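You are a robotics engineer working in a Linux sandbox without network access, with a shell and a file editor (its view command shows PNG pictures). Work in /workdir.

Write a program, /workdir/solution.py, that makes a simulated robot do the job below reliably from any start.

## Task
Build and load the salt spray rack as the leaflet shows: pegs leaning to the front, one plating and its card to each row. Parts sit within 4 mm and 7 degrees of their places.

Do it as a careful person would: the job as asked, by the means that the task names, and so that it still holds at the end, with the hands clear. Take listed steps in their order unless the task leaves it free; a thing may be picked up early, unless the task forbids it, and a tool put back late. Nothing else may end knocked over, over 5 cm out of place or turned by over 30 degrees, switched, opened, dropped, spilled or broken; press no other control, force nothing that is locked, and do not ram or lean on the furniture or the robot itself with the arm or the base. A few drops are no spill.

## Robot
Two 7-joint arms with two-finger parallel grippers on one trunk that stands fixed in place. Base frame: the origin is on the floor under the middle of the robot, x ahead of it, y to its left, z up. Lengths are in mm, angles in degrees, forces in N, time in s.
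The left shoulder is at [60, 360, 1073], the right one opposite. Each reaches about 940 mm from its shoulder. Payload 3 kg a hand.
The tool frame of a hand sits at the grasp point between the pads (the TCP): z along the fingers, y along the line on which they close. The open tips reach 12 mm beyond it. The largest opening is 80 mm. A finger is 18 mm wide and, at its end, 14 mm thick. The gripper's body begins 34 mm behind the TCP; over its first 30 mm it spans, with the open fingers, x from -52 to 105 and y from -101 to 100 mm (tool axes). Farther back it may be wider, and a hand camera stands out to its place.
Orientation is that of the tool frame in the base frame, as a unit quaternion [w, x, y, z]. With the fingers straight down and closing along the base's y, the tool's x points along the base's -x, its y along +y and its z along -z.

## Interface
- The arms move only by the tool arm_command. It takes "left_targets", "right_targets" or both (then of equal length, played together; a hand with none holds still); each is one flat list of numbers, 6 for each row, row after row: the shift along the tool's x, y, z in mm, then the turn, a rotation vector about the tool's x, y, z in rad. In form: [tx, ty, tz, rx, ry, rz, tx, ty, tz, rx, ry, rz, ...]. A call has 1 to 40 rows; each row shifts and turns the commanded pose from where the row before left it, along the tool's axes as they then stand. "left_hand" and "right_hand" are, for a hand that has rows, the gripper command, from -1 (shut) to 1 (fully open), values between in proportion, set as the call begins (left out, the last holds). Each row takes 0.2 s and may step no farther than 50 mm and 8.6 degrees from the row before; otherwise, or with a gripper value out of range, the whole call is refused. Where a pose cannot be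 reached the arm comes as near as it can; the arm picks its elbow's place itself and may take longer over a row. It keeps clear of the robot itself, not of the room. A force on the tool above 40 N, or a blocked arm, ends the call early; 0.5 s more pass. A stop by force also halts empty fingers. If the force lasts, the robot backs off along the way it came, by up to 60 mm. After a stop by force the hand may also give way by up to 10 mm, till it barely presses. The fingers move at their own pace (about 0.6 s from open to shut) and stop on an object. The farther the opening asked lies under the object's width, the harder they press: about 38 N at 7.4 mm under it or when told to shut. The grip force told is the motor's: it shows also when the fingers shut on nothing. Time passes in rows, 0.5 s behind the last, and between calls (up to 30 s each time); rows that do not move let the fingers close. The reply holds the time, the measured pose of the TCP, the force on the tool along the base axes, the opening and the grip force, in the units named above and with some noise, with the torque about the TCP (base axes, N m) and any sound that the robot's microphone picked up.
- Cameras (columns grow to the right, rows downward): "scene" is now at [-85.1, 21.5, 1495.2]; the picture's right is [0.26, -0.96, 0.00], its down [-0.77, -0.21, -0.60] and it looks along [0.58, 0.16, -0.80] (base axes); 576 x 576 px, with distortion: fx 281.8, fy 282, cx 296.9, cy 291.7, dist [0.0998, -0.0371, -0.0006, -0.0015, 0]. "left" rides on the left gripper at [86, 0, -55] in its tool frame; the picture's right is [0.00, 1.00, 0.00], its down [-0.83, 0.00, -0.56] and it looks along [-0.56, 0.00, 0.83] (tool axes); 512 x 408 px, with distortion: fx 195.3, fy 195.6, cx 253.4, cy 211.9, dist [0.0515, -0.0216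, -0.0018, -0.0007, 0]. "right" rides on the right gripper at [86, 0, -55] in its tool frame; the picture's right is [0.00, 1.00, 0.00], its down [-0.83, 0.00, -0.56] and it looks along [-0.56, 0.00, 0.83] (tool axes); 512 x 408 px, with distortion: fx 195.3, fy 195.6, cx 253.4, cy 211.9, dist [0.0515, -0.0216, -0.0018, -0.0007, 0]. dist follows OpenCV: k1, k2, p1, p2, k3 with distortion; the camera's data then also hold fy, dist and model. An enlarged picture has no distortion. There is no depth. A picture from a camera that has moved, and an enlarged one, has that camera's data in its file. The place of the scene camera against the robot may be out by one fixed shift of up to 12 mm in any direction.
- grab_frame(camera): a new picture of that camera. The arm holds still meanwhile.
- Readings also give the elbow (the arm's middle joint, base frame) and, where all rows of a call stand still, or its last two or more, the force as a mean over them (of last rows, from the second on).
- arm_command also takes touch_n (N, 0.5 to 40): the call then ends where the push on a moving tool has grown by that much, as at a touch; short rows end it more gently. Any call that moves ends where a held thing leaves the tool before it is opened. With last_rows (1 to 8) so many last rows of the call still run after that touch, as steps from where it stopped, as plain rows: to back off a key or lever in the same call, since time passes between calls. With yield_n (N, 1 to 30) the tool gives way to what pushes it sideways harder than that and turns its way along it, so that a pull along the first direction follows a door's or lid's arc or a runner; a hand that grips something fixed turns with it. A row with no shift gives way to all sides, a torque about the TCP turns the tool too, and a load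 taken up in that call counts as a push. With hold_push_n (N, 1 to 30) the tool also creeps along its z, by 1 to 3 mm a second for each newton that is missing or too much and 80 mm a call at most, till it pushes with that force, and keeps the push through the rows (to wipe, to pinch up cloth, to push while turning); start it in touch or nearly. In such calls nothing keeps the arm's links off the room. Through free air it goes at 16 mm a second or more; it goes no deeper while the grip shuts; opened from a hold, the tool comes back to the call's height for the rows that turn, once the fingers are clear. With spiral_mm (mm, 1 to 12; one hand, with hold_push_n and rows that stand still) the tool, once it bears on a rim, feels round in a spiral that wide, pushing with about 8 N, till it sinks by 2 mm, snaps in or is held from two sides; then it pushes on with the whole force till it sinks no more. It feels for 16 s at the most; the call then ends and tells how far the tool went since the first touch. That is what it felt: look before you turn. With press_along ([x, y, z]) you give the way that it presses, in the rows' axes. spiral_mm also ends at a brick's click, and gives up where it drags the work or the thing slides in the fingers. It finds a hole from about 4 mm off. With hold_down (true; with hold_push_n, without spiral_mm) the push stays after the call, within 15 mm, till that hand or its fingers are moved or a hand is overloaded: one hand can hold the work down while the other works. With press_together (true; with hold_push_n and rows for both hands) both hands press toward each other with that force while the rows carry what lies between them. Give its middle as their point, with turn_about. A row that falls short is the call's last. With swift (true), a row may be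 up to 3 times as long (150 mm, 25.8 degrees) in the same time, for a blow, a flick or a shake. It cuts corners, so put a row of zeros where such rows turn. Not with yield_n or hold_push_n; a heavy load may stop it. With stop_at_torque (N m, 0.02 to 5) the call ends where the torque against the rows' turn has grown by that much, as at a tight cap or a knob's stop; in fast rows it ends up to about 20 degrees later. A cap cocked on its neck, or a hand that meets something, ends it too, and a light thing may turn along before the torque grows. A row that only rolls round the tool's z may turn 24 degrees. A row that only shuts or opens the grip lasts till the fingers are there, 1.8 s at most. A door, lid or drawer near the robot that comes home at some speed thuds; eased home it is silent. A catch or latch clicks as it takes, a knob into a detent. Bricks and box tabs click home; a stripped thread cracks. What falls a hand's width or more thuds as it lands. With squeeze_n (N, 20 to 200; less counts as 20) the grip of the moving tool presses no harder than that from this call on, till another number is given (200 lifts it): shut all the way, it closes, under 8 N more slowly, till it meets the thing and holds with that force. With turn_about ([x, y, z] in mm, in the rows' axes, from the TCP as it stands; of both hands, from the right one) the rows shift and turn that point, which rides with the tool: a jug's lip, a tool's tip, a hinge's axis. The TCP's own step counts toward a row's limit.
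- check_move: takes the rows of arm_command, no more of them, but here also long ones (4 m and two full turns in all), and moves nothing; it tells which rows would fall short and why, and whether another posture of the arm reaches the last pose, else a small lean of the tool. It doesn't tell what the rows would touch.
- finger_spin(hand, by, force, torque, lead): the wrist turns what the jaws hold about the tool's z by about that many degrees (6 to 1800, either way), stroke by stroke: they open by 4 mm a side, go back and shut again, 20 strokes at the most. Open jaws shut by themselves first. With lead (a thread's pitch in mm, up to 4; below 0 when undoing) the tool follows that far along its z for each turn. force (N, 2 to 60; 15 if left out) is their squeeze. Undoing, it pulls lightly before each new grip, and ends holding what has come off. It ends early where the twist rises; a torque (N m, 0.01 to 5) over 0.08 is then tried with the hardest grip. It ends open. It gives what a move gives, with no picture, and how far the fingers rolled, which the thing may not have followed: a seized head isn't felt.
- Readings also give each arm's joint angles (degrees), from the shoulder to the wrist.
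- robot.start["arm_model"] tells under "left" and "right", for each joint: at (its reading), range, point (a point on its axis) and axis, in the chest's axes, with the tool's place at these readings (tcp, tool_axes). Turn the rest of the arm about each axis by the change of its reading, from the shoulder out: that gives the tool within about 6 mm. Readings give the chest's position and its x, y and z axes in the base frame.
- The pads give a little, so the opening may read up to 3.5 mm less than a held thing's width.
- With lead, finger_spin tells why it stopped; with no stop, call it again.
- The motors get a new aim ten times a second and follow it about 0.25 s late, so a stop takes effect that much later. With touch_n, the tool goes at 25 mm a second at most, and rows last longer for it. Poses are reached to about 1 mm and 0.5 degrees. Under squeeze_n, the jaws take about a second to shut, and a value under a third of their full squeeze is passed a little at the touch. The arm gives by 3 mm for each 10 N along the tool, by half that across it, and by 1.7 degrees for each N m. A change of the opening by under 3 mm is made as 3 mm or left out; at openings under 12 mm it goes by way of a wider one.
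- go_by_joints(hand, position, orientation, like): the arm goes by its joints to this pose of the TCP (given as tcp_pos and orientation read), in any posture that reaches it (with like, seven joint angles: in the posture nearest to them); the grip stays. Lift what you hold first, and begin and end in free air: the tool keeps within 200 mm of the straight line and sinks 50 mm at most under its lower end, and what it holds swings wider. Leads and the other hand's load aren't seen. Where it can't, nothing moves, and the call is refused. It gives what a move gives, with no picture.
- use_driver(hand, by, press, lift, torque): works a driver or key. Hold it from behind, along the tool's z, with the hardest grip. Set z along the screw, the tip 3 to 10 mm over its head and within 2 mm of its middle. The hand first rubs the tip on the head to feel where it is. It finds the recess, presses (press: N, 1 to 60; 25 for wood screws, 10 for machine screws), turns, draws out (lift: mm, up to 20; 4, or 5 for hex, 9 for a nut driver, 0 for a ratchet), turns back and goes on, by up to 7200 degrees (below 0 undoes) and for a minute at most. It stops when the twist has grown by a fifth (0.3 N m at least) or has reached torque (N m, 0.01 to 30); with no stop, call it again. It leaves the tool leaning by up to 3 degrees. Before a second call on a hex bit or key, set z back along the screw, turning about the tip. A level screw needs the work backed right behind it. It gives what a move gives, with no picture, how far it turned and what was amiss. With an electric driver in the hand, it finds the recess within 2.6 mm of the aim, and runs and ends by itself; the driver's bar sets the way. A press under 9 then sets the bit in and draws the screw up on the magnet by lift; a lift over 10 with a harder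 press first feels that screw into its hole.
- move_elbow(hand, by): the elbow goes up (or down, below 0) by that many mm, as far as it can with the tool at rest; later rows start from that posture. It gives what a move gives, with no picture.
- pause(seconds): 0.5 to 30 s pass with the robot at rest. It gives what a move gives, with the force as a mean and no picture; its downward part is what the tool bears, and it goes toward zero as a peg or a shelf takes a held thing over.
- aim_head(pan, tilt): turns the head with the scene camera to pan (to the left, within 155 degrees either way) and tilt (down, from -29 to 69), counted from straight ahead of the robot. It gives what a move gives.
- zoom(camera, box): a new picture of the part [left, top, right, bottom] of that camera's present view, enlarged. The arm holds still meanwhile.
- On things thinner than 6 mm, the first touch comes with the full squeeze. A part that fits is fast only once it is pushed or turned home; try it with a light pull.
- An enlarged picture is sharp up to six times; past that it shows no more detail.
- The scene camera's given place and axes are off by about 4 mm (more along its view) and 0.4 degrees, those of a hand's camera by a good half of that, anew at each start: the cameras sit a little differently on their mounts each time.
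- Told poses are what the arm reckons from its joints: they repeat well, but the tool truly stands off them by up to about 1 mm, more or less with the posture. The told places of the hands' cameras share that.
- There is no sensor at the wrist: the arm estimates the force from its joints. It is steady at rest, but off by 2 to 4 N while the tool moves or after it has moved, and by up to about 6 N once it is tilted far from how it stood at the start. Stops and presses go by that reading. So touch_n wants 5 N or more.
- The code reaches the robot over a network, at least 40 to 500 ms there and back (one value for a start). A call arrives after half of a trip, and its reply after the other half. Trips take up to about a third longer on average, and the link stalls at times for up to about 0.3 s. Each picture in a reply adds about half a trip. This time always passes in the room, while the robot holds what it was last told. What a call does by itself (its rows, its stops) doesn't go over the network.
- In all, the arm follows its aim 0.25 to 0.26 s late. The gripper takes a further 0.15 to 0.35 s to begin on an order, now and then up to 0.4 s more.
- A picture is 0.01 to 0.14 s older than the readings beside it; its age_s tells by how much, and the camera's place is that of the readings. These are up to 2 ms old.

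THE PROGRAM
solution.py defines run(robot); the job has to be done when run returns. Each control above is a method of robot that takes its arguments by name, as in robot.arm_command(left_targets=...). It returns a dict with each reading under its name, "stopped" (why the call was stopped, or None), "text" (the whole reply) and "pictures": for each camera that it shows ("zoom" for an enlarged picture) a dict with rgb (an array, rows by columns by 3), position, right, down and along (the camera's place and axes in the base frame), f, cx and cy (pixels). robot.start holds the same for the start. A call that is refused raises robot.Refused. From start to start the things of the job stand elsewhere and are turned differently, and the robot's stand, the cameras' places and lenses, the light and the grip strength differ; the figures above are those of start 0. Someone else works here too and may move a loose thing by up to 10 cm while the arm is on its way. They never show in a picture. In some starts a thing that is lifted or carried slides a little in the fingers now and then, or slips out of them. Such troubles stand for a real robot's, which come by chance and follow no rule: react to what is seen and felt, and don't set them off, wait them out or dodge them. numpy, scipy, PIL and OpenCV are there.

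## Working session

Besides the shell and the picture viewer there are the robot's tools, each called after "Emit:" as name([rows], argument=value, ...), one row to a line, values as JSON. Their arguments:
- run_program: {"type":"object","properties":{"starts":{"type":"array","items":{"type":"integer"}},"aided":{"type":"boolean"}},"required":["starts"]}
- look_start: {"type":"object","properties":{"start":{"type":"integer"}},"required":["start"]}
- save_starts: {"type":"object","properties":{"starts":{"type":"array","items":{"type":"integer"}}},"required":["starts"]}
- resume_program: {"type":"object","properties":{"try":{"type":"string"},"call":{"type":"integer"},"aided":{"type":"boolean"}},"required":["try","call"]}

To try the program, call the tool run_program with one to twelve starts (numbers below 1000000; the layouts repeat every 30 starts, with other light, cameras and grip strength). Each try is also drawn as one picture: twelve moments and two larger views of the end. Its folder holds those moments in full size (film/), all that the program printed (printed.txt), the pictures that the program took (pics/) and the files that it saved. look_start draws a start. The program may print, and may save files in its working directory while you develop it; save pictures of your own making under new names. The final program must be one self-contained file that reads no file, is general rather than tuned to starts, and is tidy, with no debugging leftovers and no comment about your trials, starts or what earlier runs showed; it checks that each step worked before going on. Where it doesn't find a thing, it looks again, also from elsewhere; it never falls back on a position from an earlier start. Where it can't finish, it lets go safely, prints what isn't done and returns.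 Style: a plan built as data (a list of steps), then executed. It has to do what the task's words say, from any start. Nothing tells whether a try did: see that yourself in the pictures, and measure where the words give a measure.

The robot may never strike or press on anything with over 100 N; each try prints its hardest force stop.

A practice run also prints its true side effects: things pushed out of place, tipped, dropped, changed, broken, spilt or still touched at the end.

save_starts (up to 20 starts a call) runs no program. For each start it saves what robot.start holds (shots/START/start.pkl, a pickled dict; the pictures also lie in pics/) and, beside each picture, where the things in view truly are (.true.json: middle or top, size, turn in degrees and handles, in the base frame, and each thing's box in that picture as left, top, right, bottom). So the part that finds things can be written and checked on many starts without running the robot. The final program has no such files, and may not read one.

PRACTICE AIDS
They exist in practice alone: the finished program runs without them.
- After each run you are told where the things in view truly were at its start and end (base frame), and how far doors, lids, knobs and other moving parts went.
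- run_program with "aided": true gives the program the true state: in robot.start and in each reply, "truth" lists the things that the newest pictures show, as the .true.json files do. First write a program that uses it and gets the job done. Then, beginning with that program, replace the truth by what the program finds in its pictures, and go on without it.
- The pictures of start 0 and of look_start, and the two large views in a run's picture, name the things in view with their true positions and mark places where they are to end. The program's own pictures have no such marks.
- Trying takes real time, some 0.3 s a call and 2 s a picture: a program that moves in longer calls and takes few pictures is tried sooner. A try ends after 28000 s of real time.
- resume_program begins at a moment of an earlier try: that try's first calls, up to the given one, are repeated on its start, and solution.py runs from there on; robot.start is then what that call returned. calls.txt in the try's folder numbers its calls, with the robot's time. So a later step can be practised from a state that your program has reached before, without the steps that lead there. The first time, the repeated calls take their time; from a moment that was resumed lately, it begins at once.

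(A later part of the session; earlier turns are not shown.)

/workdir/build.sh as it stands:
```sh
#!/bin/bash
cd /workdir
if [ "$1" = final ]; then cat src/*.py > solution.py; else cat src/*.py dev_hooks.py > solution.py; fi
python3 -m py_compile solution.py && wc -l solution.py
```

Emit:
run_program(starts=[140,141,144], aided=true)

```text
start 140: the program ran to its end; ended at 820 s after 521 calls; force stops 0; side effects: none; picture: runs/053_start140/film.png
truly, at the start (base frame, mm): grey rack base middle [537.0, 131.0, 761.0], turned -96.0 degrees; stepped rack end middle [386.0, 178.0, 790.0], turned 1.0 degrees; stepped rack end middle [410.0, 10.0, 790.0], turned 0.0 degrees; peg bar middle [518.0, 314.0, 768.0], turned 5.0 degrees; silver test nut middle [485.0, -127.0, 768.0], turned -88.0 degrees; silver test nut middle [435.0, -128.0, 768.0], turned -88.0 degrees; silver test nut middle [437.0, -224.0, 768.0], turned -88.0 degrees; silver test nut middle [535.0, -125.0, 768.0], turned -88.0 degrees; blue lot card middle [669.0, -291.0, 775.0], turned -96.0 degrees; peg bar middle [531.0, 373.0, 768.0], turned 3.0 degrees; gold test nut middle [537.0, -221.0, 768.0], turned -88.0 degrees; gold test nut middle [487.0, -223.0, 768.0], turned -88.0 degrees; gold test nut middle [586.0, -172.0, 768.0], turned -88.0 degrees; gold test nut middle [536.0, -173.0, 768.0], turned -88.0 degrees; red lot card middle [679.0, -191.0, 775.0], turned -96.0 degrees; peg bar middle [493.0, 448.0, 768.0], turned -179.0 degrees
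truly, at the end (base frame, mm): grey rack base middle [537.0, 131.0, 761.0], turned -96.0 degrees; stepped rack end middle [549.0, 235.0, 800.0], turned -96.0 degrees; stepped rack end middle [527.0, 26.0, 800.0], turned -96.0 degrees; peg bar middle [588.0, 127.0, 846.0], turned -96.0 degrees; silver test nut middle [484.0, 135.0, 818.0], turned -38.0 degrees; silver test nut middle [488.0, 174.0, 818.0], turned -96.0 degrees; silver test nut middle [480.0, 98.0, 818.0], turned -96.0 degrees; silver test nut middle [491.0, 211.0, 818.0], turned -96.0 degrees; blue lot card middle [481.0, 58.0, 829.0], turned -96.0 degrees; peg bar middle [488.0, 135.0, 806.0], turned -96.0 degrees; gold test nut middle [529.0, 94.0, 839.0], turned -96.0 degrees; gold test nut middle [538.0, 171.0, 839.0], turned -95.0 degrees; gold test nut middle [534.0, 133.0, 839.0], turned -96.0 degrees; gold test nut middle [541.0, 208.0, 838.0], turned -96.0 degrees; red lot card middle [529.0, 55.0, 849.0], turned -96.0 degrees; peg bar middle [538.0, 132.0, 826.0], turned -96.0 degrees
front bar: the part does not show where it was seen
The rack is built and loaded.
real 1498 s

start 141: the program ran to its end; ended at 605 s after 504 calls; force stops 0; side effects: none; picture: runs/053_start141/film.png
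truly, at the start (base frame, mm): grey rack base middle [541.0, 255.0, 761.0], turned -85.0 degrees; stepped rack end middle [393.0, 328.0, 790.0], turned 4.0 degrees; stepped rack end middle [381.0, 149.0, 790.0], turned -2.0 degrees; peg bar middle [512.0, 448.0, 768.0], turned 8.0 degrees; silver test nut middle [462.0, 13.0, 768.0], turned -91.0 degrees; silver test nut middle [412.0, 13.0, 768.0], turned -91.0 degrees; silver test nut middle [410.0, -83.0, 768.0], turned -91.0 degrees; silver test nut middle [512.0, 12.0, 768.0], turned -91.0 degrees; blue lot card middle [690.0, -133.0, 775.0], turned -111.0 degrees; peg bar middle [566.0, 532.0, 768.0], turned -6.0 degrees; gold test nut middle [510.0, -84.0, 768.0], turned -91.0 degrees; gold test nut middle [460.0, -83.0, 768.0], turned -91.0 degrees; gold test nut middle [561.0, -37.0, 768.0], turned -91.0 degrees; gold test nut middle [511.0, -36.0, 768.0], turned -91.0 degrees; red lot card middle [725.0, -39.0, 775.0], turned -111.0 degrees; peg bar middle [537.0, 601.0, 768.0], turned 176.0 degrees
truly, at the end (base frame, mm): grey rack base middle [541.0, 255.0, 761.0], turned -85.0 degrees; stepped rack end middle [533.0, 360.0, 800.0], turned -85.0 degrees; stepped rack end middle [550.0, 151.0, 800.0], turned -85.0 degrees; peg bar middle [591.0, 260.0, 846.0], turned -85.0 degrees; silver test nut middle [481.0, 327.0, 818.0], turned -86.0 degrees; silver test nut middle [484.0, 290.0, 818.0], turned -85.0 degrees; silver test nut middle [490.0, 214.0, 818.0], turned -86.0 degrees; silver test nut middle [487.0, 252.0, 818.0], turned -85.0 degrees; blue lot card middle [499.0, 175.0, 829.0], turned -85.0 degrees; peg bar middle [492.0, 252.0, 806.0], turned -85.0 degrees; gold test nut middle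 [537.0, 256.0, 838.0], turned -85.0 degrees; gold test nut middle [540.0, 217.0, 838.0], turned -85.0 degrees; gold test nut middle [534.0, 294.0, 838.0], turned -85.0 degrees; gold test nut middle [531.0, 332.0, 838.0], turned -85.0 degrees; red lot card middle [548.0, 179.0, 849.0], turned -85.0 degrees; peg bar middle [542.0, 256.0, 826.0], turned -85.0 degrees
gold nut 4: the part does not show where it was seen
The rack is built and loaded.
real 1240 s

start 144: the program ran to its end; ended at 580 s after 480 calls; force stops 0; side effects: none; picture: runs/053_start144/film.png
truly, at the start (base frame, mm): grey rack base middle [530.0, 157.0, 761.0], turned -89.0 degrees; stepped rack end middle [380.0, 227.0, 790.0], turned 0.0 degrees; stepped rack end middle [410.0, 60.0, 790.0], turned 0.0 degrees; peg bar middle [516.0, 356.0, 768.0], turned 7.0 degrees; silver test nut middle [485.0, -82.0, 768.0], turned -92.0 degrees; silver test nut middle [435.0, -81.0, 768.0], turned -92.0 degrees; silver test nut middle [432.0, -177.0, 768.0], turned -92.0 degrees; silver test nut middle [535.0, -83.0, 768.0], turned -92.0 degrees; blue lot card middle [732.0, -227.0, 775.0], turned -68.0 degrees; peg bar middle [513.0, 430.0, 768.0], turned 3.0 degrees; gold test nut middle [532.0, -179.0, 768.0], turned -92.0 degrees; gold test nut middle [482.0, -178.0, 768.0], turned -92.0 degrees; gold test nut middle [583.0, -133.0, 768.0], turned -92.0 degrees; gold test nut middle [533.0, -131.0, 768.0], turned -92.0 degrees; red lot card middle [695.0, -134.0, 775.0], turned -68.0 degrees; peg bar middle [533.0, 491.0, 768.0], turned 7.0 degrees
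truly, at the end (base frame, mm): grey rack base middle [530.0, 157.0, 761.0], turned -89.0 degrees; stepped rack end middle [528.0, 263.0, 800.0], turned -89.0 degrees; stepped rack end middle [531.0, 52.0, 800.0], turned -89.0 degrees; peg bar middle [580.0, 159.0, 846.0], turned -89.0 degrees; silver test nut middle [474.0, 232.0, 818.0], turned -89.0 degrees; silver test nut middle [475.0, 194.0, 818.0], turned -89.0 degrees; silver test nut middle [476.0, 118.0, 818.0], turned -90.0 degrees; silver test nut middle [476.0, 155.0, 819.0], turned -89.0 degrees; blue lot card middle [482.0, 79.0, 829.0], turned -89.0 degrees; peg bar middle [480.0, 156.0, 806.0], turned -89.0 degrees; gold test nut middle [526.0, 121.0, 838.0], turned -89.0 degrees; gold test nut middle [525.0, 159.0, 838.0], turned -90.0 degrees; gold test nut middle [525.0, 197.0, 838.0], turned -89.0 degrees; gold test nut middle [524.0, 235.0, 838.0], turned -89.0 degrees; red lot card middle [531.0, 81.0, 849.0], turned -89.0 degrees; peg bar middle [530.0, 158.0, 826.0], turned -89.0 degrees
The rack is built and loaded.
real 1172 s
```

```bash
cd /workdir && for s in 140 141 144; do echo == $s; f=runs/053_start$s/log.txt; n=$(grep -n ">>> gold nut 1" $f | head -1 | cut -d: -f1); sed -n "$n,\$p" $f | awk '/see_through\/insert\/feel/{c++} />>>/{print $0, " feels:", c; c=0; if ($0 ~ /blue card/) exit}' | grep -E "card|gold nut 2|silver nut 3"; done; f=runs/053_start140/log.txt; n=$(grep -n ">>> silver nut 4" $f | head -1 | cut -d: -f1); sed -n "$n,\$p" $f | grep -E "insert/feel|>>>" | sed -E 's/ q \[[^]]*\]//; s/  +/ /g' | cut -c1-170 | head -24
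```

```text
== 140
>>> gold nut 2: 0.9 mm and 0.5 degrees from its place  feels: 8
>>> silver nut 3: 1.2 mm and 0.8 degrees from its place  feels: 2
>>> green card: 0.7 mm and 0.4 degrees from its place  feels: 2
>>> red card: 0.9 mm and 0.3 degrees from its place  feels: 8
>>> blue card: 0.6 mm and 0.1 degrees from its place  feels: 2
== 141
>>> gold nut 2: 1.7 mm and 0.1 degrees from its place  feels: 8
>>> silver nut 3: 1.6 mm and 0.7 degrees from its place  feels: 2
>>> green card: 1.0 mm and 0.3 degrees from its place  feels: 2
>>> red card: 0.5 mm and 0.3 degrees from its place  feels: 4
>>> blue card: 2.3 mm and 1.8 degrees from its place  feels: 4
== 144
>>> gold nut 2: 1.3 mm and 0.6 degrees from its place  feels: 8
>>> silver nut 3: 1.4 mm and 0.6 degrees from its place  feels: 2
>>> green card: 1.4 mm and 0.4 degrees from its place  feels: 2
>>> red card: 1.6 mm and 0.9 degrees from its place  feels: 2
>>> blue card: 0.7 mm and 0.4 degrees from its place  feels: 2
>>> silver nut 4: 0.4 mm and 0.4 degrees from its place
703s r see_through/insert/feel 6 [581.9 50.2 910.5] err [-0.5 -0.4 -0.6 -0. -0.1 -0.1] w 23.2 35.7 F [-0.3, -0.4, 2.9] 
707s r see_through/insert/feel 10 [581.6 50.5 888.9] err [-0. 0.7 -0.9 0.1 0.2 0.3] w 23.2 36.2 F [-0.4, 0.0, 4.3] 
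>>> green card: 0.7 mm and 0.4 degrees from its place
731s r see_through/insert/feel 7 [527. 55.4 889.9] err [ 0.4 -0. -0.2 0.2 0. -0. ] w 23.2 35.2 F [0.0, 1.5, 3.2] 
735s r see_through/insert/feel 10 [527.7 55.1 881.6] err [ -7. -0.3 -12.3 -0.1 -0. 0.2] w 23.2 35.1 F [1.3, 2.7, 1.2] stopped in row 8 (right hand): the force on the tool
736s r see_through/insert/feel 2 [527.7 55.2 889. ] err [ 0. -0.2 0.5 -0.3 -0. 0.2] w 23.2 36.2 F [2.2, 2.3, -2.1] 
740s r see_through/insert/feel 10 [527.3 56.1 881.6] err [ -6.3 0.7 -12.2 -0. -0.1 -0.5] w 23.2 35.4 F [0.9, 1.7, 2.0] stopped in row 9 (right hand): the force on the too
741s r see_through/insert/feel 2 [527.7 54.7 889.3] err [ 0.2 -0.7 0.6 0.2 -0.1 -0.1] w 23.2 35.7 F [0.8, 1.4, 0.2] 
745s r see_through/insert/feel 10 [526.3 56.3 881.6] err [ -6.4 0.7 -12.3 -0.1 0.4 0.1] w 23.2 35.2 F [0.8, 1.0, 2.1] stopped in row 8 (right hand): the force on the tool
746s r see_through/insert/feel 2 [526.6 55.1 889.8] err [-0. -0.5 0. -0.1 -0. 0.1] w 23.2 36.0 F [-0.2, 1.4, -1.6] 
750s r see_through/insert/feel 10 [529.7 55.7 868.5] err [-1. 0.4 -0.6 0.2 -0.3 -0.1] w 23.2 35.8 F [0.9, -2.9, 6.5] 
>>> red card: 0.9 mm and 0.3 degrees from its place
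775s r see_through/insert/feel 8 [483.5 58.6 869.8] err [-0.2 0.2 0.4 0. 0.2 -0.3] w 23.0 33.8 F [1.0, 0.5, 1.4] 
779s r see_through/insert/feel 10 [482.5 58.6 849.2] err [ 0.5 0.1 -0.9 0. 0.2 0.2] w 23.0 34.3 F [0.4, 0.0, 2.4] 
>>> blue card: 0.6 mm and 0.1 degrees from its place
>>> black nut 1: 0.4 mm and 0.3 degrees from its place
>>> black nut 2: 0.4 mm and 0.9 degrees from its place
>>> black nut 3: 0.7 mm and 0.3 degrees from its place
>>> black nut 4: 0.6 mm and 1.0 degrees from its place
>>> green card: 0.7 mm and 0.8 degrees from its place
>>> silver nut 1: 0.4 mm and 0.3 degrees from its place
>>> silver nut 2: 0.9 mm and 0.6 degrees from its place
>>> silver nut 3: 0.6 mm and 1.1 degrees from its place
```

```bash
cd /workdir && ./build.sh final && cp solution.py solution_054.py && cp -r src src_v9 && grep -n -i -E "truth|open\(|imwrite|pickle|debug|trial|start [0-9]" solution.py; sed -n 1,30p solution.py
```

```text
1856 solution.py
"""Builds and loads the salt spray rack: two ends, three peg bars, twelve test nuts, three lot cards."""
import contextlib
import copy
import functools
import itertools
from dataclasses import dataclass

import cv2
import numpy as np
from scipy import ndimage
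from scipy.interpolate import RegularGridInterpolator
from scipy.spatial import ConvexHull
from scipy.spatial.transform import Rotation


# ---------------------------------------------------------------- poses (4 x 4, mm and degrees)

def pose(x=0.0, y=0.0, z=0.0, yaw=0.0, pitch=0.0, roll=0.0):
    T = np.eye(4)
    T[:3, :3] = Rotation.from_euler("ZYX", [yaw, pitch, roll], degrees=True).as_matrix()
    T[:3, 3] = x, y, z
    return T


def pose_of(origin, *axes):
    T = pose(*origin)
    T[:3, :3] = Rotation.from_matrix(np.array(axes, float).T).as_matrix()
    return T
```

Emit:
run_program(starts=[152,153,154,155,156,157,158,159,160,161,162,163])

```text
start 152: the program ran to its end; ended at 2038 s after 1177 calls; force stops 0; side effects: none; picture: runs/054_start152/film.png
truly, at the start (base frame, mm): grey rack base middle [500.0, 180.0, 761.0], turned -89.0 degrees; stepped rack end middle [359.0, 280.0, 790.0], turned -7.0 degrees; stepped rack end middle [360.0, 98.0, 790.0], turned 8.0 degrees; peg bar middle [434.0, 422.0, 768.0], turned -1.0 degrees; silver test nut middle [436.0, -49.0, 768.0], turned -91.0 degrees; silver test nut middle [386.0, -48.0, 768.0], turned -91.0 degrees; silver test nut middle [385.0, -144.0, 768.0], turned -91.0 degrees; silver test nut middle [486.0, -50.0, 768.0], turned -91.0 degrees; blue lot card middle [685.0, -165.0, 775.0], turned -71.0 degrees; peg bar middle [577.0, 473.0, 768.0], turned -2.0 degrees; gold test nut middle [485.0, -146.0, 768.0], turned -91.0 degrees; gold test nut middle [435.0, -145.0, 768.0], turned -91.0 degrees; gold test nut middle [535.0, -99.0, 768.0], turned -91.0 degrees; gold test nut middle [485.0, -98.0, 768.0], turned -91.0 degrees; red lot card middle [652.0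, -70.0, 775.0], turned -71.0 degrees; peg bar middle [576.0, 557.0, 768.0], turned -171.0 degrees
truly, at the end (base frame, mm): grey rack base middle [500.0, 180.0, 761.0], turned -89.0 degrees; stepped rack end middle [498.0, 285.0, 800.0], turned -89.0 degrees; stepped rack end middle [503.0, 75.0, 800.0], turned -89.0 degrees; peg bar middle [451.0, 178.0, 806.0], turned -89.0 degrees; silver test nut middle [444.0, 254.0, 818.0], turned -89.0 degrees; silver test nut middle [445.0, 216.0, 819.0], turned -89.0 degrees; silver test nut middle [447.0, 140.0, 819.0], turned -89.0 degrees; silver test nut middle [446.0, 178.0, 819.0], turned -147.0 degrees; blue lot card middle [452.0, 101.0, 829.0], turned -88.0 degrees; peg bar middle [500.0, 179.0, 826.0], turned -89.0 degrees; gold test nut middle [496.0, 178.0, 839.0], turned -89.0 degrees; gold test nut middle [497.0, 140.0, 839.0], turned 150.0 degrees; gold test nut middle [494.0, 254.0, 838.0], turned -89.0 degrees; gold test nut middle [495.0, 216.0, 838.0], turned -88.0 degrees; red lot card middle [502.0, 101.0, 849.0], turned -88.0 degrees; peg bar middle [550.0, 180.0, 846.0], turned -89.0 degrees
right end: 0.4 mm and 0.1 degrees from its place
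left end: 1.9 mm and 0.2 degrees from its place
front bar: 0.8 mm and 0.2 degrees from its place
middle bar: 0.8 mm and 0.2 degrees from its place
back bar: 0.7 mm and 0.1 degrees from its place
black nut 1: 0.5 mm and 0.4 degrees from its place
black nut 2: the part slipped out of the fingers
black nut 2: 1.5 mm and 0.3 degrees from its place
black nut 3: the part slipped out of the fingers
black nut 3: 1.4 mm and 0.7 degrees from its place
black nut 4: the part cannot be brought into a pose to be put in
black nut 4: the part cannot be brought into a pose to be put in
black nut 4: the part slipped out of the fingers
black nut 4: the part cannot be brought into a pose to be put in
black nut 4: 1.7 mm and 0.3 degrees from its place
gold nut 1: 1.5 mm and 0.5 degrees from its place
gold nut 2: 0.3 mm and 0.7 degrees from its place
gold nut 3: 0.8 mm and 0.6 degrees from its place
gold nut 4: the part slipped out of the fingers
gold nut 4: 1.0 mm and 0.5 degrees from its place
silver nut 1: 1.3 mm and 0.6 degrees from its place
silver nut 2: 1.1 mm and 1.6 degrees from its place
silver nut 3: 1.6 mm and 0.7 degrees from its place
silver nut 4: 2.0 mm and 0.8 degrees from its place
green card: 1.1 mm and 1.0 degrees from its place
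red card: 0.4 mm and 0.3 degrees from its place
blue card: 0.6 mm and 0.3 degrees from its place
black nut 1: 0.7 mm and 0.7 degrees from its place
black nut 2: 0.6 mm and 0.5 degrees from its place
black nut 3: 0.3 mm and 0.9 degrees from its place
black nut 4: 0.5 mm and 1.3 degrees from its place
green card: 0.3 mm and 0.6 degrees from its place
silver nut 1: 0.7 mm and 0.3 degrees from its place
silver nut 2: 0.3 mm and 1.1 degrees from its place
silver nut 3: 0.4 mm and 0.1 degrees from its place
silver nut 4: 0.5 mm and 0.4 degrees from its place
blue card: 0.3 mm and 0.2 degrees from its place
gold nut 1: 0.7 mm and 0.2 degrees from its place
gold nut 2: 0.8 mm and 0.4 degrees from its place
gold nut 3: 0.5 mm and 0.6 degrees from its place
gold nut 4: 0.6 mm and 0.5 degrees from its place
red card: 0.3 mm and 1.0 degrees from its place
The rack is built and loaded.

start 153: the program ran to its end; ended at 729 s after 580 calls; force stops 0; side effects: none; picture: runs/054_start153/film.png
truly, at the start (base frame, mm): grey rack base middle [548.0, 104.0, 761.0], turned -92.0 degrees; stepped rack end middle [396.0, 181.0, 790.0], turned -14.0 degrees; stepped rack end middle [407.0, 1.0, 790.0], turned 4.0 degrees; peg bar middle [504.0, 299.0, 768.0], turned -3.0 degrees; silver test nut middle [460.0, -156.0, 768.0], turned -89.0 degrees; silver test nut middle [410.0, -157.0, 768.0], turned -89.0 degrees; silver test nut middle [412.0, -253.0, 768.0], turned -89.0 degrees; silver test nut middle [510.0, -155.0, 768.0], turned -89.0 degrees; blue lot card middle [744.0, -289.0, 775.0], turned -94.0 degrees; peg bar middle [532.0, 372.0, 768.0], turned -3.0 degrees; gold test nut middle [512.0, -251.0, 768.0], turned -89.0 degrees; gold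 test nut middle [462.0, -252.0, 768.0], turned -89.0 degrees; gold test nut middle [561.0, -202.0, 768.0], turned -89.0 degrees; gold test nut middle [511.0, -203.0, 768.0], turned -89.0 degrees; red lot card middle [751.0, -189.0, 775.0], turned -94.0 degrees; peg bar middle [513.0, 448.0, 768.0], turned -6.0 degrees
truly, at the end (base frame, mm): grey rack base middle [548.0, 104.0, 761.0], turned -92.0 degrees; stepped rack end middle [552.0, 210.0, 800.0], turned -92.0 degrees; stepped rack end middle [544.0, 0.0, 800.0], turned -92.0 degrees; peg bar middle [548.0, 106.0, 826.0], turned -92.0 degrees; silver test nut middle [497.0, 183.0, 818.0], turned -92.0 degrees; silver test nut middle [495.0, 145.0, 819.0], turned -93.0 degrees; silver test nut middle [494.0, 108.0, 818.0], turned -92.0 degrees; silver test nut middle [492.0, 69.0, 819.0], turned -34.0 degrees; blue lot card middle [495.0, 30.0, 829.0], turned -93.0 degrees; peg bar middle [498.0, 107.0, 806.0], turned -92.0 degrees; gold test nut middle [543.0, 69.0, 839.0], turned -93.0 degrees; gold test nut middle [544.0, 106.0, 839.0], turned -93.0 degrees; gold test nut middle [546.0, 145.0, 839.0], turned -93.0 degrees; gold test nut middle [547.0, 182.0, 838.0], turned -93.0 degrees; red lot card middle [545.0, 28.0, 849.0], turned -92.0 degrees; peg bar middle [598.0, 103.0, 846.0], turned -92.0 degrees
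right end: 0.2 mm and 0.2 degrees from its place
left end: 0.7 mm and 0.2 degrees from its place
front bar: 0.7 mm and 0.2 degrees from its place
middle bar: the part slipped out of the fingers
middle bar: 0.8 mm and 0.1 degrees from its place
back bar: the hand touched something on its way down
back bar: 0.9 mm and 0.2 degrees from its place
black nut 1: 1.3 mm and 0.4 degrees from its place
black nut 2: 1.1 mm and 0.4 degrees from its place
black nut 3: 1.1 mm and 0.4 degrees from its place
black nut 4: 1.0 mm and 0.4 degrees from its place
gold nut 1: 1.0 mm and 0.3 degrees from its place
gold nut 2: 1.1 mm and 0.7 degrees from its place
gold nut 3: 0.8 mm and 0.3 degrees from its place
gold nut 4: 0.8 mm and 0.7 degrees from its place
silver nut 1: 0.4 mm and 0.1 degrees from its place
silver nut 2: 0.6 mm and 0.5 degrees from its place
silver nut 3: the part slipped out of the fingers
silver nut 3: 0.5 mm and 0.2 degrees from its place
silver nut 4: 1.2 mm and 1.0 degrees from its place
green card: 1.0 mm and 0.5 degrees from its place
red card: 1.2 mm and 0.2 degrees from its place
blue card: 1.4 mm and 0.9 degrees from its place
black nut 1: 0.5 mm and 0.3 degrees from its place
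black nut 2: 0.4 mm and 0.5 degrees from its place
black nut 3: 0.5 mm and 0.1 degrees from its place
black nut 4: 0.9 mm and 1.0 degrees from its place
green card: 0.5 mm and 0.5 degrees from its place
silver nut 1: 0.5 mm and 0.4 degrees from its place
silver nut 2: 0.7 mm and 0.6 degrees from its place
silver nut 3: 0.5 mm and 0.2 degrees from its place
silver nut 4: 0.6 mm and 0.3 degrees from its place
blue card: 0.4 mm and 0.4 degrees from its place
gold nut 1: 0.9 mm and 0.8 degrees from its place
gold nut 2: 1.0 mm and 0.7 degrees from its place
gold nut 3: 1.2 mm and 0.7 degrees from its place
gold nut 4: 1.4 mm and 0.5 degrees from its place
red card: 1.1 mm and 0.9 degrees from its place
The rack is built and loaded.

start 154: the program ran to its end; ended at 613 s after 487 calls; force stops 0; side effects: none; picture: runs/054_start154/film.png
truly, at the start (base frame, mm): grey rack base middle [539.0, 204.0, 761.0], turned -85.0 degrees; stepped rack end middle [400.0, 289.0, 790.0], turned 6.0 degrees; stepped rack end middle [409.0, 109.0, 790.0], turned -3.0 degrees; peg bar middle [508.0, 412.0, 768.0], turned 4.0 degrees; silver test nut middle [472.0, -60.0, 768.0], turned -82.0 degrees; silver test nut middle [422.0, -66.0, 768.0], turned -82.0 degrees; silver test nut middle [435.0, -162.0, 768.0], turned -82.0 degrees; silver test nut middle [521.0, -53.0, 768.0], turned -82.0 degrees; blue lot card middle [706.0, -154.0, 775.0], turned -112.0 degrees; peg bar middle [513.0, 468.0, 768.0], turned -2.0 degrees; gold test nut middle [534.0, -148.0, 768.0], turned -82.0 degrees; gold test nut middle [485.0, -155.0, 768.0], turned -82.0 degrees; gold test nut middle [577.0, -94.0, 768.0], turned -82.0 degrees; gold test nut middle [528.0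, -101.0, 768.0], turned -82.0 degrees; red lot card middle [743.0, -61.0, 775.0], turned -112.0 degrees; peg bar middle [580.0, 544.0, 768.0], turned 170.0 degrees
truly, at the end (base frame, mm): grey rack base middle [539.0, 204.0, 761.0], turned -85.0 degrees; stepped rack end middle [531.0, 309.0, 800.0], turned -85.0 degrees; stepped rack end middle [548.0, 99.0, 800.0], turned -85.0 degrees; peg bar middle [539.0, 205.0, 826.0], turned -85.0 degrees; silver test nut middle [482.0, 239.0, 819.0], turned -86.0 degrees; silver test nut middle [485.0, 201.0, 819.0], turned -86.0 degrees; silver test nut middle [488.0, 163.0, 819.0], turned -85.0 degrees; silver test nut middle [479.0, 276.0, 818.0], turned -85.0 degrees; blue lot card middle [495.0, 124.0, 829.0], turned -85.0 degrees; peg bar middle [489.0, 201.0, 806.0], turned -85.0 degrees; gold test nut middle [535.0, 205.0, 838.0], turned -85.0 degrees; gold test nut middle [538.0, 167.0, 839.0], turned -86.0 degrees; gold test nut middle [532.0, 243.0, 838.0], turned -86.0 degrees; gold test nut middle [529.0, 281.0, 838.0], turned -85.0 degrees; red lot card middle [545.0, 128.0, 849.0], turned -85.0 degrees; peg bar middle [589.0, 209.0, 846.0], turned -85.0 degrees
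right end: 0.1 mm and 0.2 degrees from its place
left end: 0.6 mm and 0.1 degrees from its place
front bar: 1.2 mm and 0.2 degrees from its place
middle bar: 1.1 mm and 0.1 degrees from its place
back bar: 0.3 mm and 0.1 degrees from its place
black nut 1: 1.2 mm and 0.2 degrees from its place
black nut 2: 2.1 mm and 0.4 degrees from its place
black nut 3: 1.3 mm and 0.8 degrees from its place
black nut 4: 1.8 mm and 0.4 degrees from its place
gold nut 1: 1.8 mm and 0.3 degrees from its place
gold nut 2: 1.7 mm and 0.4 degrees from its place
gold nut 3: 1.7 mm and 0.3 degrees from its place
gold nut 4: 0.9 mm and 0.3 degrees from its place
silver nut 1: 1.4 mm and 0.5 degrees from its place
silver nut 2: 0.9 mm and 0.5 degrees from its place
silver nut 3: 1.1 mm and 0.5 degrees from its place
silver nut 4: 0.4 mm and 1.0 degrees from its place
green card: 1.3 mm and 0.2 degrees from its place
red card: 2.2 mm and 2.0 degrees from its place
blue card: 2.1 mm and 1.9 degrees from its place
black nut 1: 0.8 mm and 0.4 degrees from its place
black nut 2: 1.0 mm and 0.9 degrees from its place
black nut 3: 1.0 mm and 1.0 degrees from its place
black nut 4: 0.8 mm and 1.9 degrees from its place
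green card: 0.7 mm and 0.2 degrees from its place
silver nut 1: 0.9 mm and 0.6 degrees from its place
silver nut 2: 0.2 mm and 0.5 degrees from its place
silver nut 3: 0.9 mm and 0.3 degrees from its place
silver nut 4: 1.2 mm and 0.8 degrees from its place
blue card: 0.8 mm and 0.5 degrees from its place
gold nut 1: 0.4 mm and 0.3 degrees from its place
gold nut 2: 0.7 mm and 0.5 degrees from its place
gold nut 3: 0.6 mm and 0.4 degrees from its place
gold nut 4: 0.7 mm and 0.7 degrees from its place
red card: 0.5 mm and 0.8 degrees from its place
The rack is built and loaded.

start 155: the program ran to its end; ended at 784 s after 495 calls; force stops 0; side effects: none; picture: runs/054_start155/film.png
truly, at the start (base frame, mm): grey rack base middle [442.0, 209.0, 761.0], turned -86.0 degrees; stepped rack end middle [286.0, 294.0, 790.0], turned 1.0 degrees; stepped rack end middle [308.0, 109.0, 790.0], turned -2.0 degrees; peg bar middle [409.0, 405.0, 768.0], turned -1.0 degrees; silver test nut middle [370.0, -55.0, 768.0], turned -86.0 degrees; silver test nut middle [320.0, -59.0, 768.0], turned -86.0 degrees; silver test nut middle [326.0, -154.0, 768.0], turned -86.0 degrees; silver test nut middle [419.0, -52.0, 768.0], turned -86.0 degrees; blue lot card middle [620.0, -164.0, 775.0], turned -103.0 degrees; peg bar middle [498.0, 462.0, 768.0], turned 1.0 degrees; gold test nut middle [425.0, -148.0, 768.0], turned -86.0 degrees; gold test nut middle [376.0, -151.0, 768.0], turned -86.0 degrees; gold test nut middle [472.0, -97.0, 768.0], turned -86.0 degrees; gold test nut middle [422.0, -100.0, 768.0], turned -86.0 degrees; red lot card middle [642.0, -66.0, 775.0], turned -103.0 degrees; peg bar middle [394.0, 514.0, 768.0], turned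 177.0 degrees
truly, at the end (base frame, mm): grey rack base middle [442.0, 209.0, 761.0], turned -86.0 degrees; stepped rack end middle [435.0, 313.0, 800.0], turned -86.0 degrees; stepped rack end middle [450.0, 104.0, 800.0], turned -86.0 degrees; peg bar middle [492.0, 213.0, 846.0], turned -86.0 degrees; silver test nut middle [385.0, 243.0, 818.0], turned -87.0 degrees; silver test nut middle [388.0, 205.0, 818.0], turned -86.0 degrees; silver test nut middle [391.0, 168.0, 819.0], turned -86.0 degrees; silver test nut middle [383.0, 281.0, 818.0], turned -86.0 degrees; blue lot card middle [398.0, 128.0, 829.0], turned -86.0 degrees; peg bar middle [392.0, 205.0, 806.0], turned -86.0 degrees; gold test nut middle [438.0, 210.0, 839.0], turned -86.0 degrees; gold test nut middle [441.0, 172.0, 839.0], turned -86.0 degrees; gold test nut middle [433.0, 285.0, 838.0], turned -86.0 degrees; gold test nut middle [435.0, 247.0, 838.0], turned -86.0 degrees; red lot card middle [448.0, 132.0, 849.0], turned -86.0 degrees; peg bar middle [443.0, 209.0, 826.0], turned -86.0 degrees
right end: 0.5 mm and 0.1 degrees from its place
left end: 0.9 mm and 0.1 degrees from its place
front bar: 0.8 mm and 0.2 degrees from its place
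middle bar: 0.3 mm and 0.1 degrees from its place
back bar: 1.0 mm and 0.1 degrees from its place
black nut 1: 1.4 mm and 0.3 degrees from its place
black nut 2: 1.1 mm and 0.5 degrees from its place
black nut 3: 1.3 mm and 0.4 degrees from its place
black nut 4: 1.2 mm and 0.2 degrees from its place
gold nut 1: 0.7 mm and 0.1 degrees from its place
gold nut 2: 1.3 mm and 0.4 degrees from its place
gold nut 3: 1.0 mm and 0.6 degrees from its place
gold nut 4: 0.7 mm and 0.4 degrees from its place
silver nut 1: 0.5 mm and 0.7 degrees from its place
silver nut 2: 1.0 mm and 1.1 degrees from its place
silver nut 3: 0.9 mm and 0.5 degrees from its place
silver nut 4: 0.4 mm and 0.8 degrees from its place
green card: 0.6 mm and 0.7 degrees from its place
red card: 0.9 mm and 0.2 degrees from its place
blue card: 0.8 mm and 0.4 degrees from its place
black nut 1: 0.3 mm and 0.4 degrees from its place
black nut 2: 0.2 mm and 0.4 degrees from its place
black nut 3: 0.7 mm and 0.5 degrees from its place
black nut 4: 0.7 mm and 0.6 degrees from its place
green card: 0.3 mm and 0.2 degrees from its place
silver nut 1: 0.6 mm and 1.0 degrees from its place
silver nut 2: 1.1 mm and 0.7 degrees from its place
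silver nut 3: 1.1 mm and 2.4 degrees from its place
silver nut 4: 0.6 mm and 0.5 degrees from its place
blue card: 0.8 mm and 0.6 degrees from its place
gold nut 1: 0.7 mm and 0.7 degrees from its place
gold nut 2: 0.6 mm and 0.4 degrees from its place
gold nut 3: 0.4 mm and 0.9 degrees from its place
gold nut 4: 0.8 mm and 0.7 degrees from its place
red card: 0.5 mm and 0.8 degrees from its place
The rack is built and loaded.

start 156: the program ran to its end; ended at 708 s after 455 calls; force stops 0; side effects: none; picture: runs/054_start156/film.png
truly, at the start (base frame, mm): grey rack base middle [484.0, 117.0, 761.0], turned -93.0 degrees; stepped rack end middle [326.0, 236.0, 790.0], turned 0.0 degrees; stepped rack end middle [347.0, 68.0, 790.0], turned -2.0 degrees; peg bar middle [480.0, 331.0, 768.0], turned -7.0 degrees; silver test nut middle [443.0, -105.0, 768.0], turned -90.0 degrees; silver test nut middle [393.0, -105.0, 768.0], turned -90.0 degrees; silver test nut middle [393.0, -201.0, 768.0], turned -90.0 degrees; silver test nut middle [493.0, -105.0, 768.0], turned -90.0 degrees; blue lot card middle [624.0, -231.0, 775.0], turned -88.0 degrees; peg bar middle [436.0, 407.0, 768.0], turned -9.0 degrees; gold test nut middle [493.0, -201.0, 768.0], turned -90.0 degrees; gold test nut middle [443.0, -201.0, 768.0], turned -90.0 degrees; gold test nut middle [543.0, -153.0, 768.0], turned -90.0 degrees; gold test nut middle [493.0, -153.0, 768.0], turned -90.0 degrees; red lot card middle [621.0, -131.0, 775.0], turned -88.0 degrees; peg bar middle [553.0, 514.0, 768.0], turned 178.0 degrees
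truly, at the end (base frame, mm): grey rack base middle [484.0, 117.0, 761.0], turned -93.0 degrees; stepped rack end middle [489.0, 222.0, 800.0], turned -93.0 degrees; stepped rack end middle [479.0, 11.0, 800.0], turned -93.0 degrees; peg bar middle [484.0, 118.0, 826.0], turned -93.0 degrees; silver test nut middle [432.0, 159.0, 818.0], turned -93.0 degrees; silver test nut middle [434.0, 197.0, 818.0], turned -92.0 degrees; silver test nut middle [428.0, 83.0, 818.0], turned -93.0 degrees; silver test nut middle [430.0, 121.0, 819.0], turned -34.0 degrees; blue lot card middle [431.0, 43.0, 829.0], turned -93.0 degrees; peg bar middle [435.0, 120.0, 806.0], turned -93.0 degrees; gold test nut middle [479.0, 81.0, 839.0], turned -93.0 degrees; gold test nut middle [480.0, 118.0, 839.0], turned -93.0 degrees; gold test nut middle [482.0, 156.0, 839.0], turned -93.0 degrees; gold test nut middle [484.0, 194.0, 838.0], turned -93.0 degrees; red lot card middle [481.0, 40.0, 849.0], turned -92.0 degrees; peg bar middle [535.0, 114.0, 846.0], turned -93.0 degrees
right end: 0.4 mm and 0.2 degrees from its place
left end: 0.4 mm and 0.2 degrees from its place
front bar: 0.8 mm and 0.2 degrees from its place
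middle bar: 0.6 mm and 0.1 degrees from its place
back bar: 0.7 mm and 0.1 degrees from its place
black nut 1: 1.0 mm and 0.4 degrees from its place
black nut 2: 1.0 mm and 0.5 degrees from its place
black nut 3: 1.1 mm and 0.6 degrees from its place
black nut 4: 1.0 mm and 0.2 degrees from its place
gold nut 1: 1.2 mm and 0.3 degrees from its place
gold nut 2: 0.9 mm and 0.5 degrees from its place
gold nut 3: 1.1 mm and 0.3 degrees from its place
gold nut 4: 0.8 mm and 0.3 degrees from its place
silver nut 1: 0.7 mm and 0.6 degrees from its place
silver nut 2: 0.7 mm and 0.5 degrees from its place
silver nut 3: 0.6 mm and 0.3 degrees from its place
silver nut 4: 0.7 mm and 0.2 degrees from its place
green card: 1.1 mm and 0.5 degrees from its place
red card: 1.2 mm and 0.4 degrees from its place
blue card: 0.5 mm and 0.3 degrees from its place
black nut 1: 1.1 mm and 1.5 degrees from its place
black nut 2: 0.9 mm and 0.8 degrees from its place
black nut 3: 0.6 mm and 0.7 degrees from its place
black nut 4: 0.8 mm and 0.3 degrees from its place
green card: 0.7 mm and 0.7 degrees from its place
silver nut 1: 0.5 mm and 0.8 degrees from its place
silver nut 2: 0.7 mm and 1.5 degrees from its place
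silver nut 3: 0.5 mm and 0.9 degrees from its place
silver nut 4: 0.5 mm and 1.3 degrees from its place
blue card: 0.5 mm and 0.1 degrees from its place
gold nut 1: 0.8 mm and 0.5 degrees from its place
gold nut 2: 0.4 mm and 1.0 degrees from its place
gold nut 3: 0.6 mm and 0.4 degrees from its place
gold nut 4: 1.2 mm and 0.4 degrees from its place
red card: 0.4 mm and 1.2 degrees from its place
The rack is built and loaded.

start 157: the program ran to its end; ended at 613 s after 514 calls; force stops 0; side effects: none; picture: runs/054_start157/film.png
truly, at the start (base frame, mm): grey rack base middle [457.0, 261.0, 761.0], turned -91.0 degrees; stepped rack end middle [317.0, 380.0, 790.0], turned 3.0 degrees; stepped rack end middle [311.0, 186.0, 790.0], turned -13.0 degrees; peg bar middle [397.0, 507.0, 768.0], turned 3.0 degrees; silver test nut middle [381.0, 34.0, 768.0], turned -93.0 degrees; silver test nut middle [331.0, 37.0, 768.0], turned -93.0 degrees; silver test nut middle [327.0, -59.0, 768.0], turned -93.0 degrees; silver test nut middle [431.0, 32.0, 768.0], turned -93.0 degrees; blue lot card middle [614.0, -80.0, 775.0], turned -70.0 degrees; peg bar middle [422.0, 578.0, 768.0], turned -1.0 degrees; gold test nut middle [427.0, -64.0, 768.0], turned -93.0 degrees; gold test nut middle [377.0, -62.0, 768.0], turned -93.0 degrees; gold test nut middle [479.0, -18.0, 768.0], turned -93.0 degrees; gold test nut middle [429.0, -16.0, 768.0], turned -93.0 degrees; red lot card middle [581.0, 14.0, 775.0], turned -70.0 degrees; peg bar middle [522.0, 634.0, 768.0], turned 1.0 degrees
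truly, at the end (base frame, mm): grey rack base middle [457.0, 261.0, 761.0], turned -91.0 degrees; stepped rack end middle [460.0, 366.0, 800.0], turned -91.0 degrees; stepped rack end middle [454.0, 156.0, 800.0], turned -92.0 degrees; peg bar middle [407.0, 262.0, 806.0], turned -92.0 degrees; silver test nut middle [403.0, 262.0, 818.0], turned -92.0 degrees; silver test nut middle [404.0, 300.0, 818.0], turned -92.0 degrees; silver test nut middle [401.0, 224.0, 818.0], turned -92.0 degrees; silver test nut middle [405.0, 338.0, 818.0], turned -92.0 degrees; blue lot card middle [404.0, 185.0, 829.0], turned -92.0 degrees; peg bar middle [457.0, 261.0, 826.0], turned -92.0 degrees; gold test nut middle [453.0, 262.0, 838.0], turned -92.0 degrees; gold test nut middle [451.0, 224.0, 838.0], turned -92.0 degrees; gold test nut middle [455.0, 338.0, 838.0], turned -92.0 degrees; gold test nut middle [454.0, 300.0, 838.0], turned -92.0 degrees; red lot card middle [454.0, 184.0, 849.0], turned -91.0 degrees; peg bar middle [507.0, 260.0, 846.0], turned -92.0 degrees
right end: 0.6 mm and 0.1 degrees from its place
left end: 0.2 mm and 0.1 degrees from its place
front bar: 0.9 mm and 0.2 degrees from its place
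middle bar: 0.7 mm and 0.1 degrees from its place
back bar: 1.0 mm and 0.4 degrees from its place
black nut 1: 1.0 mm and 0.3 degrees from its place
black nut 2: 0.9 mm and 0.7 degrees from its place
black nut 3: 0.9 mm and 0.6 degrees from its place
black nut 4: 0.9 mm and 0.5 degrees from its place
gold nut 1: 0.6 mm and 0.5 degrees from its place
gold nut 2: 1.0 mm and 0.5 degrees from its place
gold nut 3: 0.6 mm and 0.4 degrees from its place
gold nut 4: 0.5 mm and 0.6 degrees from its place
silver nut 1: 0.5 mm and 0.4 degrees from its place
silver nut 2: the part does not show where it was seen
silver nut 2: the part does not show where it was seen
silver nut 2: 1.6 mm and 1.5 degrees from its place
silver nut 3: 1.5 mm and 1.7 degrees from its place
silver nut 4: 1.9 mm and 1.4 degrees from its place
green card: 3.1 mm and 1.9 degrees from its place
red card: 0.9 mm and 0.2 degrees from its place
blue card: 0.2 mm and 0.3 degrees from its place
black nut 1: 0.4 mm and 0.5 degrees from its place
black nut 2: 0.3 mm and 0.4 degrees from its place
black nut 3: 0.5 mm and 0.8 degrees from its place
black nut 4: 0.2 mm and 2.3 degrees from its place
green card: 0.9 mm and 0.8 degrees from its place
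silver nut 1: 0.5 mm and 1.0 degrees from its place
silver nut 2: 0.6 mm and 1.1 degrees from its place
silver nut 3: 0.2 mm and 0.2 degrees from its place
silver nut 4: 0.5 mm and 0.7 degrees from its place
blue card: 0.2 mm and 0.2 degrees from its place
gold nut 1: 0.2 mm and 0.2 degrees from its place
gold nut 2: 0.4 mm and 0.3 degrees from its place
gold nut 3: 0.4 mm and 0.1 degrees from its place
gold nut 4: 0.8 mm and 0.6 degrees from its place
red card: 0.2 mm and 0.4 degrees from its place
The rack is built and loaded.

start 158: the program ran to its end; ended at 758 s after 483 calls; force stops 0; side effects: none; picture: runs/054_start158/film.png
truly, at the start (base frame, mm): grey rack base middle [442.0, 232.0, 761.0], turned -86.0 degrees; stepped rack end middle [295.0, 302.0, 790.0], turned -7.0 degrees; stepped rack end middle [309.0, 128.0, 790.0], turned 0.0 degrees; peg bar middle [418.0, 420.0, 768.0], turned -1.0 degrees; silver test nut middle [373.0, -43.0, 768.0], turned -82.0 degrees; silver test nut middle [324.0, -50.0, 768.0], turned -82.0 degrees; silver test nut middle [337.0, -145.0, 768.0], turned -82.0 degrees; silver test nut middle [423.0, -36.0, 768.0], turned -82.0 degrees; blue lot card middle [639.0, -192.0, 775.0], turned -81.0 degrees; peg bar middle [425.0, 468.0, 768.0], turned 0.0 degrees; gold test nut middle [436.0, -132.0, 768.0], turned -82.0 degrees; gold test nut middle [386.0, -138.0, 768.0], turned -82.0 degrees; gold test nut middle [479.0, -77.0, 768.0], turned -82.0 degrees; gold test nut middle [429.0, -84.0, 768.0], turned -82.0 degrees; red lot card middle [623.0, -94.0, 775.0], turned -81.0 degrees; peg bar middle [446.0, 518.0, 768.0], turned -175.0 degrees
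truly, at the end (base frame, mm): grey rack base middle [442.0, 232.0, 761.0], turned -86.0 degrees; stepped rack end middle [434.0, 337.0, 800.0], turned -86.0 degrees; stepped rack end middle [450.0, 127.0, 800.0], turned -86.0 degrees; peg bar middle [492.0, 236.0, 846.0], turned -86.0 degrees; silver test nut middle [385.0, 267.0, 818.0], turned -86.0 degrees; silver test nut middle [388.0, 229.0, 819.0], turned -86.0 degrees; silver test nut middle [391.0, 191.0, 819.0], turned -86.0 degrees; silver test nut middle [382.0, 304.0, 818.0], turned -27.0 degrees; blue lot card middle [398.0, 152.0, 829.0], turned -85.0 degrees; peg bar middle [442.0, 233.0, 826.0], turned -86.0 degrees; gold test nut middle [441.0, 195.0, 839.0], turned -86.0 degrees; gold test nut middle [438.0, 232.0, 838.0], turned -86.0 degrees; gold test nut middle [432.0, 309.0, 839.0], turned -27.0 degrees; gold test nut middle [435.0, 271.0, 838.0], turned -86.0 degrees; red lot card middle [448.0, 156.0, 849.0], turned -86.0 degrees; peg bar middle [393.0, 229.0, 806.0], turned -86.0 degrees
right end: 0.5 mm and 0.1 degrees from its place
left end: 0.6 mm and 0.2 degrees from its place
front bar: 0.6 mm and 0.1 degrees from its place
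middle bar: 0.8 mm and 0.1 degrees from its place
back bar: 0.7 mm and 0.2 degrees from its place
black nut 1: 1.2 mm and 0.1 degrees from its place
black nut 2: 0.7 mm and 0.7 degrees from its place
black nut 3: 0.9 mm and 0.4 degrees from its place
black nut 4: 0.9 mm and 0.3 degrees from its place
gold nut 1: 0.8 mm and 0.4 degrees from its place
gold nut 2: 0.9 mm and 0.6 degrees from its place
gold nut 3: 1.2 mm and 0.4 degrees from its place
gold nut 4: 0.7 mm and 0.4 degrees from its place
silver nut 1: 0.6 mm and 0.6 degrees from its place
silver nut 2: 0.8 mm and 0.8 degrees from its place
silver nut 3: 0.8 mm and 0.5 degrees from its place
silver nut 4: 0.4 mm and 0.7 degrees from its place
green card: 1.5 mm and 0.3 degrees from its place
red card: 1.2 mm and 0.5 degrees from its place
blue card: 1.1 mm and 0.7 degrees from its place
black nut 1: 0.2 mm and 0.5 degrees from its place
black nut 2: 0.4 mm and 0.1 degrees from its place
black nut 3: 0.6 mm and 0.4 degrees from its place
black nut 4: 1.3 mm and 0.6 degrees from its place
green card: 1.1 mm and 0.2 degrees from its place
silver nut 1: 0.4 mm and 0.8 degrees from its place
silver nut 2: 0.7 mm and 2.3 degrees from its place
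silver nut 3: 1.1 mm and 0.5 degrees from its place
silver nut 4: 0.4 mm and 0.5 degrees from its place
blue card: 1.0 mm and 0.5 degrees from its place
gold nut 1: 1.1 mm and 0.5 degrees from its place
gold nut 2: 1.2 mm and 0.8 degrees from its place
gold nut 3: 1.1 mm and 0.5 degrees from its place
gold nut 4: 1.3 mm and 0.7 degrees from its place
red card: 0.7 mm and 1.1 degrees from its place
The rack is built and loaded.

start 159: the program ran to its end; ended at 937 s after 667 calls; force stops 0; side effects: none; picture: runs/054_start159/film.png
truly, at the start (base frame, mm): grey rack base middle [443.0, 269.0, 761.0], turned -90.0 degrees; stepped rack end middle [291.0, 327.0, 790.0], turned -5.0 degrees; stepped rack end middle [289.0, 149.0, 790.0], turned -6.0 degrees; peg bar middle [434.0, 460.0, 768.0], turned 7.0 degrees; silver test nut middle [383.0, -7.0, 768.0], turned -86.0 degrees; silver test nut middle [333.0, -10.0, 768.0], turned -86.0 degrees; silver test nut middle [339.0, -106.0, 768.0], turned -86.0 degrees; silver test nut middle [433.0, -4.0, 768.0], turned -86.0 degrees; blue lot card middle [583.0, -138.0, 775.0], turned -98.0 degrees; peg bar middle [417.0, 529.0, 768.0], turned -3.0 degrees; gold test nut middle [439.0, -99.0, 768.0], turned -86.0 degrees; gold test nut middle [389.0, -103.0, 768.0], turned -86.0 degrees; gold test nut middle [486.0, -48.0, 768.0], turned -86.0 degrees; gold test nut middle [436.0, -52.0, 768.0], turned -86.0 degrees; red lot card middle [598.0, -39.0, 775.0], turned -98.0 degrees; peg bar middle [395.0, 600.0, 768.0], turned 12.0 degrees
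truly, at the end (base frame, mm): grey rack base middle [443.0, 269.0, 761.0], turned -90.0 degrees; stepped rack end middle [443.0, 374.0, 800.0], turned -90.0 degrees; stepped rack end middle [442.0, 165.0, 800.0], turned -90.0 degrees; peg bar middle [493.0, 269.0, 846.0], turned -90.0 degrees; silver test nut middle [388.0, 345.0, 818.0], turned -91.0 degrees; silver test nut middle [388.0, 307.0, 818.0], turned -90.0 degrees; silver test nut middle [388.0, 270.0, 818.0], turned -90.0 degrees; silver test nut middle [388.0, 231.0, 818.0], turned -149.0 degrees; blue lot card middle [392.0, 192.0, 829.0], turned -90.0 degrees; peg bar middle [392.0, 269.0, 806.0], turned -90.0 degrees; gold test nut middle [438.0, 231.0, 838.0], turned -150.0 degrees; gold test nut middle [438.0, 268.0, 838.0], turned -91.0 degrees; gold test nut middle [438.0, 307.0, 838.0], turned -91.0 degrees; gold test nut middle [439.0, 345.0, 838.0], turned -91.0 degrees; red lot card middle [442.0, 191.0, 849.0], turned -90.0 degrees; peg bar middle [443.0, 269.0, 826.0], turned -90.0 degrees
right end: 0.4 mm and 0.1 degrees from its place
left end: 0.4 mm and 0.3 degrees from its place
front bar: 1.0 mm and 0.3 degrees from its place
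middle bar: 0.6 mm and 0.1 degrees from its place
back bar: 0.9 mm and 0.1 degrees from its place
black nut 1: 1.4 mm and 0.2 degrees from its place
black nut 2: the part slipped out of the fingers
black nut 2: 0.7 mm and 0.5 degrees from its place
black nut 3: 1.0 mm and 1.0 degrees from its place
black nut 4: 1.0 mm and 0.5 degrees from its place
gold nut 1: 1.1 mm and 0.6 degrees from its place
gold nut 2: 1.4 mm and 0.5 degrees from its place
gold nut 3: the part slipped out of the fingers
gold nut 3: 1.3 mm and 0.7 degrees from its place
gold nut 4: 0.6 mm and 0.5 degrees from its place
silver nut 1: 0.6 mm and 0.5 degrees from its place
silver nut 2: 1.1 mm and 0.5 degrees from its place
silver nut 3: the part slipped out of the fingers
silver nut 3: 1.1 mm and 0.4 degrees from its place
silver nut 4: 0.9 mm and 1.2 degrees from its place
green card: 1.3 mm and 0.7 degrees from its place
red card: 2.8 mm and 2.2 degrees from its place
blue card: 2.5 mm and 2.2 degrees from its place
black nut 1: 0.6 mm and 0.5 degrees from its place
black nut 2: 0.6 mm and 0.3 degrees from its place
black nut 3: 0.5 mm and 0.5 degrees from its place
black nut 4: 0.4 mm and 0.3 degrees from its place
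green card: 0.3 mm and 0.7 degrees from its place
silver nut 1: 0.5 mm and 0.9 degrees from its place
silver nut 2: 0.5 mm and 0.7 degrees from its place
silver nut 3: 0.7 mm and 0.4 degrees from its place
silver nut 4: 0.8 mm and 0.6 degrees from its place
blue card: 0.2 mm and 0.4 degrees from its place
gold nut 1: 1.0 mm and 0.6 degrees from its place
gold nut 2: 0.7 mm and 0.5 degrees from its place
gold nut 3: 1.1 mm and 0.8 degrees from its place
gold nut 4: 1.2 mm and 0.6 degrees from its place
red card: 0.5 mm and 0.4 degrees from its place
The rack is built and loaded.

start 160: the program ran to its end; ended at 835 s after 509 calls; force stops 0; side effects: none; picture: runs/054_start160/film.png
truly, at the start (base frame, mm): grey rack base middle [589.0, 134.0, 761.0], turned -88.0 degrees; stepped rack end middle [460.0, 240.0, 790.0], turned 0.0 degrees; stepped rack end middle [433.0, 25.0, 790.0], turned 5.0 degrees; peg bar middle [584.0, 348.0, 768.0], turned 0.0 degrees; silver test nut middle [534.0, -116.0, 768.0], turned -88.0 degrees; silver test nut middle [484.0, -118.0, 768.0], turned -88.0 degrees; silver test nut middle [488.0, -214.0, 768.0], turned -88.0 degrees; silver test nut middle [584.0, -114.0, 768.0], turned -88.0 degrees; blue lot card middle [737.0, -248.0, 775.0], turned -90.0 degrees; peg bar middle [418.0, 284.0, 768.0], turned 90.0 degrees; gold test nut middle [588.0, -210.0, 768.0], turned -88.0 degrees; gold test nut middle [538.0, -212.0, 768.0], turned -88.0 degrees; gold test nut middle [636.0, -160.0, 768.0], turned -88.0 degrees; gold test nut middle [586.0, -162.0, 768.0], turned -88.0 degrees; red lot card middle [737.0, -148.0, 775.0], turned -90.0 degrees; peg bar middle [702.0, 442.0, 768.0], turned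 154.0 degrees
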